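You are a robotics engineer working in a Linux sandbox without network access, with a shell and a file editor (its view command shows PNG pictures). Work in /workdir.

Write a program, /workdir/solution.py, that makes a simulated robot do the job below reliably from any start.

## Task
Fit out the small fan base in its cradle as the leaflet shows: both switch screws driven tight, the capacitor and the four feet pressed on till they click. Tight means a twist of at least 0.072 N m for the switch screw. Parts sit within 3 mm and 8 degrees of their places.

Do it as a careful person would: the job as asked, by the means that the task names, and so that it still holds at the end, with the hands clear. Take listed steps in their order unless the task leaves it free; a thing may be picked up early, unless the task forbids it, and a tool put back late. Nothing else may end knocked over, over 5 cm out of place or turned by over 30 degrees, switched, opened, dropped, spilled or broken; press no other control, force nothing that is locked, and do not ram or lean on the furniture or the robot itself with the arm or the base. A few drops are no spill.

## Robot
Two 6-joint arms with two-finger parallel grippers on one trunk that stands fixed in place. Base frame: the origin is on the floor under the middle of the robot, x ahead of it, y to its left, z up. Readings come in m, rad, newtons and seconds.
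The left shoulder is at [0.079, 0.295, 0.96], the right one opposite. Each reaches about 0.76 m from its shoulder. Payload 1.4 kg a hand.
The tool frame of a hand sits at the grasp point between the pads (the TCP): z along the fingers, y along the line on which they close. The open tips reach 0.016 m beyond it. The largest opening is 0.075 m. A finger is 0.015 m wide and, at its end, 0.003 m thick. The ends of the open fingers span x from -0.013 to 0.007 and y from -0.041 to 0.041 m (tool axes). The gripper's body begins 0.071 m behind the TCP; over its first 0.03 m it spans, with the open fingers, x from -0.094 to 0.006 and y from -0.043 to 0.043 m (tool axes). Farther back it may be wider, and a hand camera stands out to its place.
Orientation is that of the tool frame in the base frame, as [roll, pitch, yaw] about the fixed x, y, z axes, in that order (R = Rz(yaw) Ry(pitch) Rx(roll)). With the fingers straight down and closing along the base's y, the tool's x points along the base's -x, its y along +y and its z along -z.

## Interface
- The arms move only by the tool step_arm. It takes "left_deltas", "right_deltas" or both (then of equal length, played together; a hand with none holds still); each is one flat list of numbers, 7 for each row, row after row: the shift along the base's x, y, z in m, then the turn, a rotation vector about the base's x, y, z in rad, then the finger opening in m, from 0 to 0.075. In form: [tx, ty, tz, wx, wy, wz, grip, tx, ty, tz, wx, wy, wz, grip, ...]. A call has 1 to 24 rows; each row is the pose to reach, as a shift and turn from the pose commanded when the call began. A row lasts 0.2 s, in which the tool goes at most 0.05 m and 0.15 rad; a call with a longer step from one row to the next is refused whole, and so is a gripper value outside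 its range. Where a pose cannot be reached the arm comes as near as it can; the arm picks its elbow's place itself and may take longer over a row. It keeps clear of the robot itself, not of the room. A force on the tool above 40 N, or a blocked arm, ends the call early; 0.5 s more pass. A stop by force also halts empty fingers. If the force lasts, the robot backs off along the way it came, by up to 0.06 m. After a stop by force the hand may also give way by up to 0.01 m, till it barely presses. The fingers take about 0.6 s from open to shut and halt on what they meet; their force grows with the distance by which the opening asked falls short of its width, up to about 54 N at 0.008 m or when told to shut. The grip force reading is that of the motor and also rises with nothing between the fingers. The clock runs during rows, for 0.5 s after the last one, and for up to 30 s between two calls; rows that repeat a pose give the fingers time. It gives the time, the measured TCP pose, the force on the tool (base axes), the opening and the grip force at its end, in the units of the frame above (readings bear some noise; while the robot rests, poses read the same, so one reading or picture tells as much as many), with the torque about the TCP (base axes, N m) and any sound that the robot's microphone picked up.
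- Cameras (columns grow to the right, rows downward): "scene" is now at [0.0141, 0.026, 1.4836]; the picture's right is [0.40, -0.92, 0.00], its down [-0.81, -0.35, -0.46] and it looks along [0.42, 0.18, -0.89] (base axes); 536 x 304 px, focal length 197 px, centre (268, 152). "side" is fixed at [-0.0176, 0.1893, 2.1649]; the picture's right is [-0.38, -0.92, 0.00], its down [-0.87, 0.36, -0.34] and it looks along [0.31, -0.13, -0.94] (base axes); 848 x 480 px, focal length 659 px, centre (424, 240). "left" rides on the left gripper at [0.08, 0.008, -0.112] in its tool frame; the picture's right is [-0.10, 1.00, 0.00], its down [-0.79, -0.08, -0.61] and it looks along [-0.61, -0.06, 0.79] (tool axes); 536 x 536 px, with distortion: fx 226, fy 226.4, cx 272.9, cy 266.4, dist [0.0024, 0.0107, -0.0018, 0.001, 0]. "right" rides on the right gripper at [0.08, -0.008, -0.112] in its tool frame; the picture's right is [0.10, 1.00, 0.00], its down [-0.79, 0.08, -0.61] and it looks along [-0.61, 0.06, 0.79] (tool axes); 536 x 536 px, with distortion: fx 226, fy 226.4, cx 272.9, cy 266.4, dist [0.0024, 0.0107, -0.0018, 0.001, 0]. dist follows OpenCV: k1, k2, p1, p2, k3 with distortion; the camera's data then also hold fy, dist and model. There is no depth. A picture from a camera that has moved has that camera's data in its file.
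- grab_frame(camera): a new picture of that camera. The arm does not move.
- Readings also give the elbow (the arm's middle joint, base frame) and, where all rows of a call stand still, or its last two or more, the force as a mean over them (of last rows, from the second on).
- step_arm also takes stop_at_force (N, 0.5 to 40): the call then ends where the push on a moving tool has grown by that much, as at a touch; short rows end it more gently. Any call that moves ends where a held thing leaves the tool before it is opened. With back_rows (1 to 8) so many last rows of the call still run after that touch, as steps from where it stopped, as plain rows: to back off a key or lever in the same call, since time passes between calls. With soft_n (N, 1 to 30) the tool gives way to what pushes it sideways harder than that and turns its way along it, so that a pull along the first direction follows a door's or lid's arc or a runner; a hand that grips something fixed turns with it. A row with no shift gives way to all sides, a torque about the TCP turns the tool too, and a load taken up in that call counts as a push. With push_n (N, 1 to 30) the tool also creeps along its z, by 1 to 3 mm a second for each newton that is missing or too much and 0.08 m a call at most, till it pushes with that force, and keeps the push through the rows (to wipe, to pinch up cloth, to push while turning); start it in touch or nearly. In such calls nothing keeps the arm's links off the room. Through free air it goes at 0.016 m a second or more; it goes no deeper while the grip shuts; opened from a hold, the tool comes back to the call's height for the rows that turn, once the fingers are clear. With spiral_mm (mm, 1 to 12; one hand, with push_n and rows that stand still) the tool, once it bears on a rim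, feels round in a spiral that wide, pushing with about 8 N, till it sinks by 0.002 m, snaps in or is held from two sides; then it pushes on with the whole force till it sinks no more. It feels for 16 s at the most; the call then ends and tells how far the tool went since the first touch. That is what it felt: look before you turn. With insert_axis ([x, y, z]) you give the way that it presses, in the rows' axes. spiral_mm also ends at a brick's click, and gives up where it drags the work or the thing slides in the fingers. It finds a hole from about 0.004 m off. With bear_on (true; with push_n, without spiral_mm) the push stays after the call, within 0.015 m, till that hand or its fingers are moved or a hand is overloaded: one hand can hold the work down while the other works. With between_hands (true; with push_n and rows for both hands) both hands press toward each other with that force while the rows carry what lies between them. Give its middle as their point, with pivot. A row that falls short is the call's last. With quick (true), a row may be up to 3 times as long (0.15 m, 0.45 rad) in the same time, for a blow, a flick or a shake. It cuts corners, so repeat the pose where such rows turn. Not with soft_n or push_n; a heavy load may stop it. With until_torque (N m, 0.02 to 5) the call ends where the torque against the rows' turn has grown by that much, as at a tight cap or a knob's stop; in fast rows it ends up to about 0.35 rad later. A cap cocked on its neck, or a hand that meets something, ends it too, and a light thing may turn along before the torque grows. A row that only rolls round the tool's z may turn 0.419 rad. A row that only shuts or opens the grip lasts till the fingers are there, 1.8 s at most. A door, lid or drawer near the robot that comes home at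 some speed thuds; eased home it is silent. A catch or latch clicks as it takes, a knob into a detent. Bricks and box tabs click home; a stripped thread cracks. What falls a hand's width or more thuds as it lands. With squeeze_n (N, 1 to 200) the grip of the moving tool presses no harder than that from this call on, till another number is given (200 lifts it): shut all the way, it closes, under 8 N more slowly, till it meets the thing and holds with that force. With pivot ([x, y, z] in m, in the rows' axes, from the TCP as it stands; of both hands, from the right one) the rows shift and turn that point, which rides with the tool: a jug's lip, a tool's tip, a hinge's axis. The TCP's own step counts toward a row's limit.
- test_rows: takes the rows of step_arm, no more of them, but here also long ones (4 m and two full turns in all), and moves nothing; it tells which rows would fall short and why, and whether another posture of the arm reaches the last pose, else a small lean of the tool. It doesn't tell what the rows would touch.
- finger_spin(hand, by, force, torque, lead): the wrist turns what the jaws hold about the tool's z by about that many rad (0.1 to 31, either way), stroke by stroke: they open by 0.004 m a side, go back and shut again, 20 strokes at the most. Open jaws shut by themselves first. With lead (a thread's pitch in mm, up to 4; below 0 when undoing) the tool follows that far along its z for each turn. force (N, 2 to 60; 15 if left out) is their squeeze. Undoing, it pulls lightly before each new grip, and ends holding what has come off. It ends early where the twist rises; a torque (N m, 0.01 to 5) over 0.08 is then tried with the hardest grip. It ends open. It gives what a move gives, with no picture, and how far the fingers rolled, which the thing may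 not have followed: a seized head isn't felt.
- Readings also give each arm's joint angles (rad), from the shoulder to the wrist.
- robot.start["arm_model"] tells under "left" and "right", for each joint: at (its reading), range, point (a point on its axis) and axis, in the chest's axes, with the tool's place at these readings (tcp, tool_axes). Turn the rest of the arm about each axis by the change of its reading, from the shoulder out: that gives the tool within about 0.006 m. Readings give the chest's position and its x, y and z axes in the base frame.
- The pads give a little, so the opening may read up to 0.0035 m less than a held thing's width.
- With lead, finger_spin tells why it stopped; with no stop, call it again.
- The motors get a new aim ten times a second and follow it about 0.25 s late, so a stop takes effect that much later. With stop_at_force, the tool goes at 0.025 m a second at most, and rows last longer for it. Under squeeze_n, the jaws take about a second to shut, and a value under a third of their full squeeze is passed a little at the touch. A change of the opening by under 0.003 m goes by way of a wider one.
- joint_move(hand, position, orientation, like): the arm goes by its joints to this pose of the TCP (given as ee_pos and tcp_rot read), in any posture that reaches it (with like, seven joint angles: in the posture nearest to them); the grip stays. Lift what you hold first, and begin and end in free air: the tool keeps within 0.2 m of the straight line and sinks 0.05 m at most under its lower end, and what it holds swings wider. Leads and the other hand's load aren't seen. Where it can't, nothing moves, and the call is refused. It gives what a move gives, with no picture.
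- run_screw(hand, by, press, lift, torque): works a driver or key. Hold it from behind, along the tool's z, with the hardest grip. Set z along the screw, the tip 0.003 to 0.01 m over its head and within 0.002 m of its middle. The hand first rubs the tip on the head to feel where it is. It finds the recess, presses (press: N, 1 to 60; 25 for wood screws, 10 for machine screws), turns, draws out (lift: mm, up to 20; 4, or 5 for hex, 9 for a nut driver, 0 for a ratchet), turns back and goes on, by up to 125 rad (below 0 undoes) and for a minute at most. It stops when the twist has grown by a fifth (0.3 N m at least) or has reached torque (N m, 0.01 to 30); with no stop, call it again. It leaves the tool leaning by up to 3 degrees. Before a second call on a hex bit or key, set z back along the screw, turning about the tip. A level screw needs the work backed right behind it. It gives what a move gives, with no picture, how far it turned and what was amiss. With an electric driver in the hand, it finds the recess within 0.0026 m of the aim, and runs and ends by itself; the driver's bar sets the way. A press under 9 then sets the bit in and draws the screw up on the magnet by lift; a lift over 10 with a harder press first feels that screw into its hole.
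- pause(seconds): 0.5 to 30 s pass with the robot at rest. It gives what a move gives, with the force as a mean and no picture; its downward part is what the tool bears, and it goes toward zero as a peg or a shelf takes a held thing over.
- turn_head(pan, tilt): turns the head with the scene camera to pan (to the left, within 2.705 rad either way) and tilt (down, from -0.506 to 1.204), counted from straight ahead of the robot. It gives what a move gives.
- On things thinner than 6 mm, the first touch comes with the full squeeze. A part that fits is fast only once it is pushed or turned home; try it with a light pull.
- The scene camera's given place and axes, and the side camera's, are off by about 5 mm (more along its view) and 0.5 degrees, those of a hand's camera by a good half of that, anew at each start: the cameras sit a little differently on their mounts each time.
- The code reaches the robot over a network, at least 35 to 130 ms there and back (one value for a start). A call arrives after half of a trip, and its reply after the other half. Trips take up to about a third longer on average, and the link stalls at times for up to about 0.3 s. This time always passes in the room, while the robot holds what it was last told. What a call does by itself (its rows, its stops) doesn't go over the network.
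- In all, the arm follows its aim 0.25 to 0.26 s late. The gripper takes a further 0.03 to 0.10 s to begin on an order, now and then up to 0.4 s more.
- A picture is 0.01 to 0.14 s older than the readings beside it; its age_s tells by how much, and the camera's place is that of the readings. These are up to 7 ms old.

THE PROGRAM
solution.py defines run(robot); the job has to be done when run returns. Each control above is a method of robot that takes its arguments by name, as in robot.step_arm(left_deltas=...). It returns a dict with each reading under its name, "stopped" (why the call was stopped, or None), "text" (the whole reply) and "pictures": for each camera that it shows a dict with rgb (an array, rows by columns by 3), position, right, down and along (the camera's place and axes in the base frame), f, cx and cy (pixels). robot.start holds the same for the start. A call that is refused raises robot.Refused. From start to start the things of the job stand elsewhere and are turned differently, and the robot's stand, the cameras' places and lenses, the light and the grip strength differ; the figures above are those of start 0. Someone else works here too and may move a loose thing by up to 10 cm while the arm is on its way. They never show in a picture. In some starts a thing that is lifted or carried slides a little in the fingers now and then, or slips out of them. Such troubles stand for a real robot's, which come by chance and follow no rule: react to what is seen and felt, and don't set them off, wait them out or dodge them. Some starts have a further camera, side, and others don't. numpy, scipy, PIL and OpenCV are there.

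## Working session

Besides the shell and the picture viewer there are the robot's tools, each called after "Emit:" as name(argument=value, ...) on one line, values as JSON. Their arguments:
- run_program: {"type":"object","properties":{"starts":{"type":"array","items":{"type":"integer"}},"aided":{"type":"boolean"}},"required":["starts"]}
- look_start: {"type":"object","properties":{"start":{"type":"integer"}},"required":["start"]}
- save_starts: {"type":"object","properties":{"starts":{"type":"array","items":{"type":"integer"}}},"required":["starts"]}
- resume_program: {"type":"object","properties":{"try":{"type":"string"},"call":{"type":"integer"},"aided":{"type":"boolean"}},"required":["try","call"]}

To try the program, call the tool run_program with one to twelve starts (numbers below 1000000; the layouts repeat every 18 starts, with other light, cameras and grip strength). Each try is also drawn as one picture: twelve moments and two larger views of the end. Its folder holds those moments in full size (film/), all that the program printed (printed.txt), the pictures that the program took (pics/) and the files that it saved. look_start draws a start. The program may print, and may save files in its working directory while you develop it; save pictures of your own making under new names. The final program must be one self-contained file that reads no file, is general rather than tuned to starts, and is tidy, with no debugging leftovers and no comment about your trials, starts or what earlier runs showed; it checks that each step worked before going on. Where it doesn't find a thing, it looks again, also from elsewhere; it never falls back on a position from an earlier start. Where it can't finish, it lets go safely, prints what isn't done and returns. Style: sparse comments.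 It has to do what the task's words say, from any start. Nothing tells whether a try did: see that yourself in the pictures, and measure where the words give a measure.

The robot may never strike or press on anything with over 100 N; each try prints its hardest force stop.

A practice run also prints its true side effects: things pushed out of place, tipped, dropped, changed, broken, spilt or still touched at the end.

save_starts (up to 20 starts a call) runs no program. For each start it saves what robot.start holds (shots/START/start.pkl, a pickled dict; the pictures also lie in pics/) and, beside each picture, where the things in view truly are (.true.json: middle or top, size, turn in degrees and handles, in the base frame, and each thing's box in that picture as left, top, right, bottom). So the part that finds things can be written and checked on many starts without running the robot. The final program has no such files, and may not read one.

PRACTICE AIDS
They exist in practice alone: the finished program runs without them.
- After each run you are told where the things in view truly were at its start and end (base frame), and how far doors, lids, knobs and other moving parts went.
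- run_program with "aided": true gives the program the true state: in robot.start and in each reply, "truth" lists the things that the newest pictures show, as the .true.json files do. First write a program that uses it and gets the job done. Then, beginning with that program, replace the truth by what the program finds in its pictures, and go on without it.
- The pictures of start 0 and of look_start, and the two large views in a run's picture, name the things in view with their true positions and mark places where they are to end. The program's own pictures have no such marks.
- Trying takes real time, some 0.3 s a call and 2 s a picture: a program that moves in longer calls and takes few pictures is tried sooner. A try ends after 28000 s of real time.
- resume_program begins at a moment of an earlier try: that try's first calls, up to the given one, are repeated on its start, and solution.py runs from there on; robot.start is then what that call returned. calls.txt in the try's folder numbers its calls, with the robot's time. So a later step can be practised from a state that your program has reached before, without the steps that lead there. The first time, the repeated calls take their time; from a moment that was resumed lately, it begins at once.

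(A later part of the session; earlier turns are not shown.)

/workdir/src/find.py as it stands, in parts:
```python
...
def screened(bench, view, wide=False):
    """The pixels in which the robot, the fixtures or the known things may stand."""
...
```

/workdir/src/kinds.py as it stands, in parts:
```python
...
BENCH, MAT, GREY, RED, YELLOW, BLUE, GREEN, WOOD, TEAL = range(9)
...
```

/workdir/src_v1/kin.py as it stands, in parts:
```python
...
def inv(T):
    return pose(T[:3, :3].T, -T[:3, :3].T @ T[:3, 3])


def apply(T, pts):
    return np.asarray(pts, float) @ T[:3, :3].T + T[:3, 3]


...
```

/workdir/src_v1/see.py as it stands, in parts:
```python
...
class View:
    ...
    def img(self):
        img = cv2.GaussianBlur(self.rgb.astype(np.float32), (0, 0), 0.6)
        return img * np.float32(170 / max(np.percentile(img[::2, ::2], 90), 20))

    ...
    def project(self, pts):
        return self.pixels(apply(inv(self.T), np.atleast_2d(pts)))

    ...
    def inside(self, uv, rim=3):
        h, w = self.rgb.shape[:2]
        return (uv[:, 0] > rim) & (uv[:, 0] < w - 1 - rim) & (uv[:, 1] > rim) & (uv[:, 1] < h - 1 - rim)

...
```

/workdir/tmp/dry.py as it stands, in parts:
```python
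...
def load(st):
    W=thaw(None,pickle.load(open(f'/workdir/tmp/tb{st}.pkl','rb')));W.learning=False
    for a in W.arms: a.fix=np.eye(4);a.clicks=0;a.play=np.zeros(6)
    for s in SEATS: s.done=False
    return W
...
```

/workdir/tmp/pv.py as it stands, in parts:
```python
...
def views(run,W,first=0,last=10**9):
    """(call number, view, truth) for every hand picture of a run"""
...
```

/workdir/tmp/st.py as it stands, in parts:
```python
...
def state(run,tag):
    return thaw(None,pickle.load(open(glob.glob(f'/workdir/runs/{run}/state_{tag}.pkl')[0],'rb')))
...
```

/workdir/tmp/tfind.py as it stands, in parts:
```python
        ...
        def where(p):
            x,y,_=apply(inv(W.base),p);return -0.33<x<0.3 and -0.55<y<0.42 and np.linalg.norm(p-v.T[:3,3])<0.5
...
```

```bash
cd /workdir && cat src/screw.py; cat tmp/dry.py; cat tmp/pv.py; cat tmp/st.py
```

```text
# ---------------------------------------------------------------- driving the screws

def driver_grip(lean, height):
    return pose(rot(-EY * math.radians(lean)) @ DOWN, (0, 0, height * MM))


def sweep(bench, arm, G, at, lifts, but=None):
    """The longest run of turns, clockwise, through which the hand can hold the upright driver with its tip at the point."""
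    yaws = math.atan2(*(at - arm.root)[1::-1]) + np.radians(np.arange(180, -181, -5))
    ok = np.ones(len(yaws), bool)
    for lift in lifts:
        tools = np.array([flat(*(at + EZ * lift), yaw) @ G for yaw in yaws])
        ok &= arm.reach(tools)[1] > 0.03
        if ok.any():
            ok[ok] = bench.room(arm, tools[ok], hand_balls(23, arm.side), but=but, alone=True) > 0.005
    names = ndimage.label(ok)[0]
    return yaws[names == np.bincount(names[ok]).argmax()] if ok.any() else yaws[:0]


def handle_end(view, T):
    """How far along its axis the driver is from T, by the lower end of its yellow handle; None if that does not show."""
    eye = apply(inv(T), view.T[:3, 3])
    front, s = unit(eye * (1, 1, 0)), np.arange(-25, 25, 0.25) * MM
    pts = [front * 0.0063 + np.cross(EZ, front) * u + np.outer(0.060 + s, EZ) for u in (-0.0015, 0, 0.0015)]
    c = view.colours(view.project(apply(T, np.vstack(pts)))).reshape(3, -1, 3).mean(0)
    yellow = (c[:, :2].min(1) - c[:, 2]) / (c.max(1) + 20)
    k = np.argmin(np.cumsum(yellow - 0.42))
    if not 16 < k < len(s) - 16 or yellow[k:k + 16].mean() < 0.45:
        return None
    return s[k - 8 + np.argmax(ndimage.gaussian_filter1d(c[:, :2].min(1) - c[:, 2], 2, order=1)[k - 8:k + 9])]


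class Stand:
    """A hole that the driver can stand in: in its block, or in a post of the base while it changes hands."""

    def __init__(self, top, depth, play, block=None):
        self.own, self.depth, self.play, self.block = np.array(top), depth, play, block

    def top(self, bench):
        return apply(self.block.T if self.block else bench.base, self.own)

    def yaws(self, bench, arm, G, driver):
        return sweep(bench, arm, G, self.top(bench), (-self.depth, 0.008), driver)

    def look(self, bench, arm):
        view = bench.look(arm)
        if self.block:
            unhide(view, self.block.T)
            first = self.block.T
            starts = [shifted(first, np.r_[d, 0] * 0.004) for d in ((0, 0), *COMPASS[::4])]
            fit = best_fit(view, TOOL_BLOCK, starts, lying(self.block.kind, first, 0.003, 0.03), first, (5, 4, 3, 2, 1.5, 1.5))
            say('  block', 'share %.2f n %d base %.2f' % (fit.share, fit.count, view.share), (fit.T - first)[:3, 3] * 1e3, pic=(view, TOOL_BLOCK, fit.T))
            if fit.share > 0.45:
                self.block.T = fit.T
            view.hiders.append((TOOL_BLOCK, self.block.T, 0))
        return view


def middle(yaws):
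    return yaws[len(yaws) // 2]


class Driving:
    """Turns the screws by swinging the hand round the upright driver, a quarter turn at a time."""
    GRIPS = [(lean, height) for lean in (20, 30, 40, 48, 56, 63, 70) for height in (82, 100)]
    STROKE, HEAD, RECESS = math.radians(112), 0.016, 0.0028

    def __init__(self, bench):
        self.bench, self.arm = bench, None
        self.driver, block = (next((t for t in bench.things if t.name == name), None) for name in ('driver', 'tool block'))
        if self.driver is None or block is None:
            raise Trouble('the driver or its block is not to be found')
        self.block, self.posts = Stand((0, 0, 0.046), 0.04, 0.001, block), [Stand(np.r_[at, POST] * MM, 0.02, 0.0007) for at in POSTS[2:]]
        self.stand, self.home = self.block, yaw_of(self.driver.T)

    def facing(self):
        """The held driver's pose in the tool frame, turned about its axis so that x points away from the hand."""
        x = self.driver.held[2, :3]
        return self.driver.held @ flat(0, 0, 0, math.atan2(x[1], x[0]))

    def tip(self):
        return (self.arm.tool() @ self.driver.held)[:3, 3]

    def tool(self, tip, yaw):
        return flat(*tip, yaw) @ inv(self.facing())

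    def see(self, stand=None):
        view = stand.look(self.bench, self.arm) if stand else self.bench.look(self.arm)
        slide = handle_end(view, view.load)
        if slide is not None:
            self.driver.held = self.driver.held @ pose(None, EZ * slide)
        if slide is None or abs(slide) > 0.001: say('  slide', slide)
        self.view = view
        return view

    def swing(self, point):
        """Turn the driver about its handle, as it does in the pads, so that its tip lies on the upright line through the point."""
        d = apply(inv(self.arm.tool() @ self.driver.held), np.r_[point[:2], self.tip()[2]]) / 0.11
        self.driver.held = self.driver.held @ pose(None, EZ * 0.11) @ pose(rot((d[1], -d[0], 0))) @ pose(None, -EZ * 0.11)

    def sight(self, view, stand, wide):
        """Find how the driver leans in its stand."""
        driver, top = self.driver, stand.top(self.bench)
        unhide(view, driver.T)
        hinge = pose(None, EZ * (top[2] - driver.T[2, 3]))
        prior = pose(driver.T[:3, :3], top) @ inv(hinge)
        A = adjoint(inv(hinge))
        stiff = A.T @ np.diag(1 / np.square([stand.play, stand.play, 0.001] + [0.1 if wide else 0.015] * 2 + [1e-3])) @ A
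        leans = [(0, 0)] + ([d * r for r, n in ((0.06, 3), (0.12, 2), (0.18, 1)) for d in COMPASS[::n]] if wide else list(COMPASS[::4] * 0.03))
        fit = best_fit(view, DRIVER, [prior @ hinge @ pose(rot((*d, 0))) @ inv(hinge) for d in leans], stiff, prior, (6, 4, 3, 2, 1.5, 1.5))
        say('  sight', 'share %.2f n %d' % (fit.share, fit.count), 'lean', fit.T[:2, 2] * 1e3, 'tip z %.1f' % (fit.T[2, 3] * 1e3), tru('screwdriver'), pic=(view, DRIVER, fit.T))
        if fit.share > 0.35:
            driver.T = fit.T
        return fit.share > 0.35

    def take(self, arm, G, yaw):
        bench, driver, stand = self.bench, self.driver, self.stand
        bench.park(bench.other(arm))

        def at(back):
            """The closing pads set it upright between them; along them the hand goes by how it leans."""
            top, turn = stand.top(bench), flat(0, 0, 0, yaw)
            lean = pose(rot(EY * math.asin(driver.T[:3, 2] @ turn[:3, 0])))
            return pose(None, top) @ turn @ lean @ pose(None, EZ * (driver.T[2, 3] - top[2])) @ G @ pose(None, -EZ * back)

        def watched(back):
            self.sight(stand.look(bench, arm), stand, False)
            return at(back)

        arm.grip = OPEN
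        if not (bench.face(arm, stand.top(bench) + EZ * 0.05, 0.22) and self.sight(stand.look(bench, arm), stand, True)):
            raise Trouble('the driver is not in its stand')
        bench.travel(arm, arm.solve(at(0.05))[0])
        arm.follow([arm.solve(watched(0.025))[0], arm.solve(at(0))[0]], pace=0.4)
        off = arm.settle(lambda: watched(0), leeway(flat(0, 0, 0, yaw)[:3, :3], (2, 1.3, 2), (20, 25, 50)), tries=6)
        arm.fingers(0)
        say('take driver', arm.name, 'off %.1f gap %.1f' % (off, arm.gap * 1e3), tru('screwdriver'))
        if not 0.017 < arm.gap < 0.026:
            arm.fingers(OPEN)
            back_off(bench, arm, driver, 0.06)
            raise Trouble('the driver is not gripped')
        stand.look(bench, arm)
        slip = untwist(inv(at(0)) @ arm.tool())
        driver.held = inv(G @ twist(slip * (1, 0, 1, 0, 1, 0))) @ flat(0, 0, 0, yaw_of(driver.T) - yaw)
        depth, start = stand.top(bench)[2] - driver.T[2, 3], arm.tool()
        driver.T, driver.width, arm.load, self.arm, self.stand = None, 0.0234, driver, arm, None
        axis = (start @ driver.held)[:3, 2]
        arm.follow([arm.solve(shifted(start, axis * s))[0] for s in np.linspace(0, depth + 0.015, 6)[1:]], pace=0.3)
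        view = self.see()
        unhide(view, view.load)
        T = view.tool @ self.facing()
        fit = fit_edges(DRIVER, T, [view], [3e-4, 0.002, 3e-4, 0.02, 0.002, 0.001], (5, 4, 3, 2, 1.5, 1.5))
        say('  in hand', 'share %.2f' % fit.share, untwist(inv(T) @ fit.T) * 1e3, 'grip', untwist(G @ self.facing()) * 1e3, tru('screwdriver'), pic=(view, DRIVER, fit.T))
        if fit.share > 0.4:
            driver.held = inv(view.tool) @ fit.T @ inv(self.facing()) @ driver.held

    def hover(self, point, yaw, stand=None):
        arm, tool = self.arm, self.tool(point, yaw)
        self.bench.travel(arm, self.bench.raised(arm, arm.solve(tool)[0], 0.03))
        self.see(stand)
        arm.follow([arm.solve(self.tool(point + EZ * 0.008, yaw))[0]], pace=0.3)

    def point(self, where, yaw, fine, stand=None):
        def watched():
            self.see(stand)
            return self.tool(where(), yaw)

        n = len(self.arm.dbg)
        off = aim(self.arm, watched, self.driver.held[:3, 3], 0.005, fine, 30, 70, 6)
        say(' point %.1f n %d q2 %.2f' % (off, len(self.arm.dbg) - n, self.arm.q[2]), (self.tip() - where()) * 1e3)

    def put(self, stand, yaw):
        bench, arm, driver = self.bench, self.arm, self.driver
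        self.hover(stand.top(bench), yaw, stand)

        def depth():
            self.see(stand)
            say('  depth', (self.tip() - stand.top(bench)) * 1e3, tru('screwdriver'))
            return (stand.top(bench) - self.tip())[2]

        for aside in ((0, 0), (3, 0), (-3, 0), (0, 2.5), (0, -2.5), (5.5, 0), (-5.5, 0), (8, 0), (-8, 0)):
            aside = apply(flat(0, 0, 0, yaw), (*aside, 0)) * MM
            self.point(lambda: stand.top(bench) + aside, yaw, 1.0, stand)
            arm.dip((self.tip() - stand.top(bench))[2] + 0.007)
            arm.shake([arm.q, arm.solve(self.tool(stand.top(bench) + aside - EZ * 0.009, yaw))[0]], [0.9] * 4, -EZ * 2, driver.held[:3, 3])
            if depth() > 0.005:
                break
            arm.follow([arm.solve(self.tool(stand.top(bench) + EZ * 0.008, yaw))[0]], pace=0.3)
        else:
            raise Trouble('the driver does not go into its stand')
        self.swing(stand.top(bench))
        deep = (stand.top(bench) - self.tip())[2]
        while deep < 0.04:
            path = [arm.solve(self.tool(stand.top(bench) - EZ * (deep + s), yaw))[0] for s in (0.006, 0.012)]
            arm.shake([arm.q] + path, [0.8] * 4, -EZ * 1.5, driver.held[:3, 3])
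            before, deep = deep, depth()
            if deep < before + 0.003:
                break
        arm.shake([arm.q], [0.6] * 2)
        T, tool = arm.tool() @ driver.held, arm.tool()
        driver.T, driver.held, arm.load, self.arm, self.stand = flat(*(stand.top(bench) - EZ * deep), yaw_of(T)), None, None, None, stand
        arm.fingers(OPEN)
        arm.follow([arm.solve(tool @ pose(None, -EZ * s))[0] for s in (0.02, 0.04, 0.06)], pace=0.4)
        say('stood', 'deep %.1f' % (deep * 1e3), 'yaw off home %.0f' % math.degrees(wrap(yaw_of(T) - self.home)), tru('screwdriver'))

    def turns(self, arm, G, seat):
        return sweep(self.bench, arm, G, apply(self.bench.base @ seat.T, EZ * self.HEAD), (-0.007, 0.007), self.driver)

    def ready(self, arm, G, seat, creep=0.0):
        """How much more than a stroke the hand can swing at the screw, also after the driver has crept in the pads."""
        leans = [G @ pose(rot(EY * a)) for a in {0, creep}]
        return min(np.ptp(yaws) if len(yaws) else 0 for yaws in (self.turns(arm, H, seat) for H in leans)) - self.STROKE

    def grips(self):
        return [(arm, driver_grip(lean, height), abs(lean - 45) / 30 + abs(height - 100) / 30) for arm in self.bench.arms for lean, height in self.GRIPS]

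    def fetch(self, seats):
        """Get the driver into a hand that can turn the first of the screws, by way of a post if need be."""
        bench, driver = self.bench, self.driver
        for arm in bench.arms:
            arm.fix = np.eye(4)
        options = []
        for arm, G, cost in self.grips():
            spare = [self.ready(arm, G, seat, -0.1) for seat in seats]
            if spare[0] > 0:
                options.append((cost + sum(3 * (s <= 0) - min(max(s, 0), 0.5) for s in spare), arm, G))
        if self.stand is self.block:
            direct = [(cost, arm, G, self.block.yaws(bench, arm, G, driver)) for cost, arm, G in options]
            direct = [option for option in direct if len(option[3]) > 2]
            if direct:
                _, arm, G, yaws = min(direct, key=lambda o: o[0])
                say('direct', arm.name, np.degrees(math.acos(-G[2, 2])), G[2, 3], np.degrees(yaws[[0, -1]]))
                return self.take(arm, G, middle(yaws))
            first = [(cost - 0.05 * min(12, len(yaws), max(len(p.yaws(bench, arm, G, driver)) for p in self.posts)) * 5, arm, G, yaws)
                     for arm, G, cost in self.grips() for yaws in [self.block.yaws(bench, arm, G, driver)] if len(yaws)]
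            if not first:
                raise Trouble('the driver is out of reach')
            _, arm, G, yaws = min(first, key=lambda o: o[0])
            say('first', arm.name, np.degrees(math.acos(-G[2, 2])), G[2, 3], np.degrees(yaws[[0, -1]]))
            self.take(arm, G, middle(yaws))
        ways = []
        for post in self.posts if self.arm else [self.stand]:
            puts = post.yaws(bench, self.arm, inv(self.facing()), driver) if self.arm else np.zeros(9)
            for cost, arm, G in sorted(options, key=lambda o: o[0])[:6] if len(puts) else []:
                yaws = post.yaws(bench, arm, G, driver)
                if len(yaws):
                    ways.append((cost + 5 / len(puts) + 5 / len(yaws), post, middle(puts), arm, G, middle(yaws)))
        if not ways:
            raise Trouble('no hand can turn the screw')
        _, post, put, arm, G, yaw = min(ways, key=lambda w: w[0])
        say('relay', post.own * 1e3, arm.name, np.degrees(math.acos(-G[2, 2])), G[2, 3])
        if self.arm:
            self.put(post, put)
        self.take(arm, G, yaw)

    def put_back(self):
        """Stand the driver in its block, turned as it was found."""
        bench, driver = self.bench, self.driver

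        def edge(yaws):
            return 1 / np.minimum(np.arange(len(yaws)) + 1, len(yaws) - np.arange(len(yaws))) ** 2

        for last in (False, True):
            arm, G = self.arm, inv(self.facing())
            arm.fix = np.eye(4)
            ahead = yaw_of(G @ driver.held) - self.home
            yaws = self.block.yaws(bench, arm, G, driver)
            cost = (wrap(yaws + ahead) / 0.15) ** 2 + edge(yaws)
            if len(yaws) and (last or cost.min() < 3):
                return self.put(self.block, yaws[cost.argmin()])
            ways = []
            for other, H, own in self.grips():
                c = self.block.yaws(bench, other, H, driver)
                for post in self.posts if len(c) else []:
                    a, b = post.yaws(bench, arm, G, driver), post.yaws(bench, other, H, driver)
                    if len(a) and len(b):
                        (A, B, C), (ea, eb, ec) = np.ix_(a, b, c), np.ix_(edge(a), edge(b), edge(c))
                        cost = (wrap(A + ahead - B + C) / 0.15) ** 2 + 3 * (ea + eb + ec)
                        i, j, _ = np.unravel_index(cost.argmin(), cost.shape)
                        ways.append((cost.min() + own, post, a[i], other, H, b[j]))
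            if last or not ways:
                break
            _, post, put, other, H, yaw = min(ways, key=lambda w: w[0])
            say('relay back', post.own * 1e3, other.name, np.degrees(math.acos(-H[2, 2])), H[2, 3])
            self.put(post, put)
            self.take(other, H, yaw)
        raise Trouble('the driver cannot be put back')

    def tighten(self, seat, seats):
        bench, driver = self.bench, self.driver
        head = apply(bench.base @ seat.T, EZ * self.HEAD)
        deep, misses, twists, end = self.RECESS, 0, [], None
        for stroke in range(self.MOST):
            if self.arm is None or self.ready(self.arm, inv(self.facing()), seat) < -0.1:
                self.fetch(seats)
                twists, end = [], None
            arm = self.arm
            yaws = self.turns(arm, inv(self.facing()), seat)
            span = min(self.STROKE, np.ptp(yaws))
            if end is None:
                end = middle(yaws) - span / 2
                self.hover(head + EZ * (self.RECESS - deep), end + span)
            end = np.clip(end, yaws[-1], yaws[0] - span)
            top = head + EZ * (self.RECESS - deep)
            now = end + wrap(yaw_of(arm.tool() @ self.facing()) - end - span / 2) + span / 2
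            arm.follow([arm.solve(self.tool(top + EZ * 0.008, yaw))[0] for yaw in np.linspace(now, end + span, 8)[1:]])
            aside = np.array([(0, 0), (0, 0), (2.5, 0), (-2.5, 0), (0, 2), (0, -2), (5, 0), (-5, 0), (2.5, 2), (-2.5, -2), (2.5, -2), (-2.5, 2)][misses % 12]) * MM

            def place(yaw, z):
                return apply(flat(head[0], head[1], z, yaw), (*aside, 0))

            self.point(lambda: place(end + span, top[2]), end + span, 0.9)
            arm.dip(self.tip()[2] - top[2] + 0.006)
            self.see()
            level, felt = self.tip()[2], []
            say(' dip', stroke, (self.tip() - top) * 1e3, 'aside', aside * 1e3)
            for piece in range(3 * (level > top[2] - 0.0052)):
                path = np.linspace(end + span * (1 - piece / 3), end + span * (2 - piece) / 3, 4)[1:]
                arm.follow([arm.solve(self.tool(place(yaw, level), yaw))[0] for yaw in path], force=-EZ * (5 if len(twists) < 15 else 7), at=driver.held[:3, 3])
                felt.append(arm.reply[arm.name + '_ft_torque'][2])
                if len(twists) > 2 and felt[-1] > np.median(twists, 0)[piece] + 0.22:
                    break
            tight = len(twists) > 2 and felt and felt[-1] > np.median(twists, 0)[len(felt) - 1] + 0.22
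            self.see()
            sunk = top[2] - self.tip()[2]
            say(' end', stroke, (arm.tool() @ self.facing())[:3, :3].T @ (self.tip() - top) * 1e3, 'deep %.1f' % (deep * 1e3), 'felt', felt, 'lean %.0f' % math.degrees(math.acos(-driver.held[2, 2])),
                [(c[0][2], c[1]) for c in tru('screw', head)], pic=(self.view, SCREW, bench.base @ shifted(seat.T, EZ * (self.RECESS - deep))) if stroke % 6 == 0 else None)
            if felt and 0.0015 < sunk < 0.0052 and np.linalg.norm((self.tip() - head)[:2]) < 0.008:
                self.swing(head)
                deep, misses = min(self.RECESS + 0.0055, deep + (sunk - self.RECESS) * 0.5), 0
                twists += [felt] * (len(felt) == 3)
            else:
                misses += 1
            tool = arm.tool()
            arm.follow([arm.solve(shifted(tool, EZ * z))[0] for z in (0.002, sunk + 0.008)], pace=0.5)
            if tight:
                say('TIGHT', stroke)
                return
        if self.MOST < 40: return
        raise Trouble('a switch screw is not tight')

    MOST = 60

    def run(self, seats):
        for k, seat in enumerate(seats):
            self.tighten(seat, seats[k:])
        self.put_back()
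# dry run on a true bench with a perfect kinematic robot and blind cameras
exec(open('/workdir/tmp/st.py').read())
import time
class Dry:
    Refused=KeyError
    def __init__(s): s.n=0;s.t=0;s.truth=None;s.log=sys.stdout
def load(st):
    W=thaw(None,pickle.load(open(f'/workdir/tmp/tb{st}.pkl','rb')));W.learning=False
    for a in W.arms: a.fix=np.eye(4);a.clicks=0;a.play=np.zeros(6)
    for s in SEATS: s.done=False
    return W
SPY=Dry();cv2.imwrite=lambda *a:0
def note(a,q): a.q=np.array(q);a.sent=a.chain.fk(a.q);a.reply={'stopped':None,'text':'',a.name+'_ft_torque':[0,0,0]};SPY.n+=1
def follow(a,path,grip=None,**k): note(a,path[-1]);a.gap=a.gap if a.load else a.grip;return True
def settle(a,goal,w,offset=0,tries=0): note(a,a.solve(shifted(goal(),EZ*(np.ravel(offset*np.ones(6))[2]*0.002)))[0]);return 0
def dip(a,d,f=0,at=None): note(a,a.solve(shifted(a.tool(),-EZ*d))[0]);a.clicks+=f>10
def shake(a,path,*k): note(a,path[-1])
def fingers(a,g): a.grip=g;a.gap=g if g else WIDTH[0]
WIDTH=[0.022];Arm.follow,Arm.settle,Arm.dip,Arm.shake,Arm.fingers=follow,settle,dip,shake,fingers
PIC=pickle.load(open('/workdir/runs/017_start50/log.pkl','rb'))['start']['pictures']
class Cam:
    def grab_frame(s,camera): return {'pictures':{camera:dict(PIC[camera],rgb=np.full((536,536,3),128,np.uint8))}}
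_take=take
def take(b,m,t): WIDTH[0]=m.width-0.0015;r=_take(b,m,t);WIDTH[0]=0.022;return r
_confirm=confirm
def confirm(v,t): return None if _confirm(v,t) is None else True
_sight=Driving.sight
Driving.sight=lambda s,*a:(_sight(s,*a),True)[1]
if __name__=='x' and len(sys.argv)>2:
    W=load(int(sys.argv[1]));W.robot=Cam();checkpoint=lambda *a:0
    steps(W,eval(sys.argv[2]))
exec(open('/workdir/tmp/st.py').read())
import json
def views(run,W,first=0,last=10**9):
    """(call number, view, truth) for every hand picture of a run"""
    L=log(run);files=sorted(glob.glob(f'/workdir/runs/{run}/pics/*.png'),key=lambda f:int(f.split('/')[-1].split('_')[0]))
    G=[(i,c) for i,c in enumerate(L['calls']) if c[0]=='grab_frame'];files=files[len(files)-len(G):]
    n0=len(open(glob.glob(f'/workdir/runs/{run}/calls.txt')[0]).read().strip().split('\n'))-len(L['calls'])
    class Cam:
        def grab_frame(s,camera): return {'pictures':{camera:s.d}}
    W.robot=Cam()
    for f,(i,c) in zip(files,G):
        cam=c[1]['camera']
        if cam not in HANDS or not first<=n0+i+1<=last: continue
        r=next((L['calls'][k][2] for k in range(i,-1,-1) if cam+'_joint angles' in L['calls'][k][2]),L['start'])
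        W.robot.d=dict(c[2]['pictures'][cam],rgb=cv2.imread(f)[...,::-1].copy())
        for a in W.arms: a.note(r);a.play=np.zeros(6);a.fix=np.eye(4)
        yield n0+i+1,W.look(W.arms[HANDS.index(cam)]),c[2].get('truth')
class Quiet:
    n=0;t=0;truth=None;log=sys.stdout
SPY=Quiet()
import sys,glob,os
__name__='x'
for f in 'kin shape see parts hand kinds arm world find plan handle screw job devlog'.split():
    if os.path.exists(f'/workdir/src/{f}.py'): exec(open(f'/workdir/src/{f}.py').read())
def state(run,tag):
    return thaw(None,pickle.load(open(glob.glob(f'/workdir/runs/{run}/state_{tag}.pkl')[0],'rb')))
def log(run): return pickle.load(open(glob.glob(f'/workdir/runs/{run}/log.pkl')[0],'rb'))
```

```bash
cd /workdir && ls runs | grep -E "^02[6-8]|^017" | tr '\n' ' '; grep -h "PATCH" runs/027_*/log.txt | cut -c1-160; ls shots | tr '\n' ' '
```

```text
017_start14 017_start17 017_start2 017_start20 017_start26 017_start32 017_start35 017_start38 017_start50 017_start8 026_start2 027_start0 027_start10 027_start14 027_start17 027_start2 027_start20 027_start24 027_start27 027_start32 027_start5 027_start6 027_start9 028_start32 61 118s PATCH plate [  7. 282.  18.] -69.0 6 had []
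78 165s PATCH plate [ 41. 273.  18.] -76.0 0 had []
78 165s PATCH foot [ -61. -130.   12.] 137.0 180 had [(array([-127.1, -271.1,   12.3]), 0), (array([-196.4, -177.9,   12.2]), 0), (array([ -43.3, -332. ,   12.2
78 165s PATCH tool block [ 100. -300.   23.] -103.0 0 had [(array([  99.5, -299.2,   21.1]), 0)]
72 148s PATCH plate [ 37. 237.  18.] 66.0 0 had []
59 110s PATCH plate [ 12.  286.4  17. ] 67.0 6 had []
64 135s PATCH white key [-137.9  292.    13. ] -44.0 0 had [(array([ 171.6, -493.5,   12.4]), 0)]
64 135s PATCH plate [ 12.  286.4  17. ] 67.0 6 had []
64 135s PATCH foot [122.3  -7.8  12. ] -157.0 0 had [(array([-200.6, -264.7,   11.8]), 0), (array([  82.1, -219.1,   11.8]), 0), (array([ 208.8, -545.5,    9.7]
64 135s PATCH foot [126.6  71.4  12. ] -120.0 0 had [(array([-200.6, -264.7,   11.8]), 0), (array([  82.1, -219.1,   11.8]), 0), (array([ 208.8, -545.5,    9.7]
68 129s PATCH plate [ 39. 306.  15.] 95.0 5 had []
61 112s PATCH plate [ 24.  302.6  16. ] 16.0 5 had []
61 124s PATCH foot [103.  62.  12.] -160.0 0 had [(array([  72. , -225.9,   12.2]), 0), (array([-214.2,   24. ,   12.1]), 0), (array([ -54.3, -136.1,   12.4]), 
66 121s PATCH plate [ 16. 284.  17.] -104.0 6 had []
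66 121s PATCH tool block [ 115. -313.   23.] -116.0 0 had [(array([ 115.3, -317.2,   22.6]), 0)]
65 128s PATCH plate [ 39. 306.  15.] 95.0 5 had []
0 1 10 11 12 13 14 15 16 17 2 3 4 5 6 7 8 9 
```

```bash
cd /workdir && cat > tmp/o1.py <<'EOF'
exec(open('/workdir/tmp/pv.py').read())
out=[]
for run in sys.argv[1:]:
    W=state(run,'survey');P=[t for t in W.things if t.name=='plate'];W.things=[];n1=pickle.load(open(f'runs/{run}/state_survey.pkl','rb'))['n']
    xs,ys=np.arange(-0.25,0.25,0.003),np.arange(0.05,0.55,0.003)
    pts=apply(W.base,np.array([(x,y,0.013) for x in xs[::-1] for y in ys[::-1]]))
    L=[]
    for n,v,tr in views(run,W,0,n1):
        hid=screened(W,v)
        uv=v.project(pts);X=apply(inv(v.T),pts);ok=v.inside(uv)&(X[:,2]>0.02)&(np.linalg.norm(X,axis=1)<0.7)
        x,y=np.round(uv).astype(int).clip(0,535).T
        ok&=~hid[y,x]
        im=np.where(ok[:,None],v.img[y,x].clip(0,255),(255,0,255)).astype(np.uint8).reshape(len(xs),len(ys),3)
        sh=np.where(ok[:,None],np.clip((v.shade[y,x].astype(float)+1.5)*128,0,255)[:,None]*np.where(np.isin(v.colour[y,x],(GREY,))[:,None],(1,1,1),np.where((v.colour[y,x]==BENCH)[:,None],(1,1,0.5),(0.3,1,0.3))),(255,0,255)).astype(np.uint8).reshape(len(xs),len(ys),3)
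        L.append((ok.reshape(len(xs),len(ys))[50:120,60:130].mean(),np.vstack([im,sh])))
    L.sort(key=lambda l:-l[0]);out.append(np.hstack([l[1] for l in L[:4]]))
out=[np.hstack(out[i:i+2]) for i in range(0,len(out),2)]
cv2.imwrite('tmp/o.png',np.vstack(out)[...,::-1])
EOF
time python tmp/o1.py 027_start0 027_start10 027_start17 027_start2 027_start5 027_start9
```

```text
Traceback (most recent call last):
  File "/workdir/tmp/o1.py", line 4, in <module>
    W=state(run,'survey');P=[t for t in W.things if t.name=='plate'];W.things=[];n1=pickle.load(open(f'runs/{run}/state_survey.pkl','rb'))['n']
  File "<string>", line 6, in state
IndexError: list index out of range

real	0m9.061s
user	0m9.128s
sys	0m0.152s
```

View /workdir/tmp/o.png

```text
The path /workdir/tmp/o.png does not exist. Please provide a valid path.
```

```bash
cd /workdir && ls runs/027_*/state_survey.pkl runs/017_*/state* | tr '\n' ' '; time python tmp/o1.py 027_start0 027_start10 027_start17 027_start2 027_start5 027_start32
```

```text
runs/017_start14/state_4.pkl runs/017_start14/state_5.pkl runs/017_start14/state_survey.pkl runs/017_start17/state_4.pkl runs/017_start17/state_survey.pkl runs/017_start2/state_4.pkl runs/017_start2/state_5.pkl runs/017_start2/state_6.pkl runs/017_start2/state_survey.pkl runs/017_start20/state_0.pkl runs/017_start20/state_8.pkl runs/017_start20/state_survey.pkl runs/017_start26/state_7.pkl runs/017_start26/state_8.pkl runs/017_start26/state_survey.pkl runs/017_start32/state_10.pkl runs/017_start32/state_7.pkl runs/017_start32/state_8.pkl runs/017_start32/state_9.pkl runs/017_start32/state_survey.pkl runs/017_start35/state_0.pkl runs/017_start35/state_survey.pkl runs/017_start38/state_survey.pkl runs/017_start50/state_11.pkl runs/017_start50/state_13.pkl runs/017_start50/state_survey.pkl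 runs/017_start8/state_4.pkl runs/017_start8/state_survey.pkl runs/027_start0/state_survey.pkl runs/027_start10/state_survey.pkl runs/027_start17/state_survey.pkl runs/027_start2/state_survey.pkl runs/027_start20/state_survey.pkl runs/027_start24/state_survey.pkl runs/027_start27/state_survey.pkl runs/027_start32/state_survey.pkl runs/027_start5/state_survey.pkl runs/027_start6/state_survey.pkl 
real	0m11.465s
user	0m11.514s
sys	0m0.184s
```

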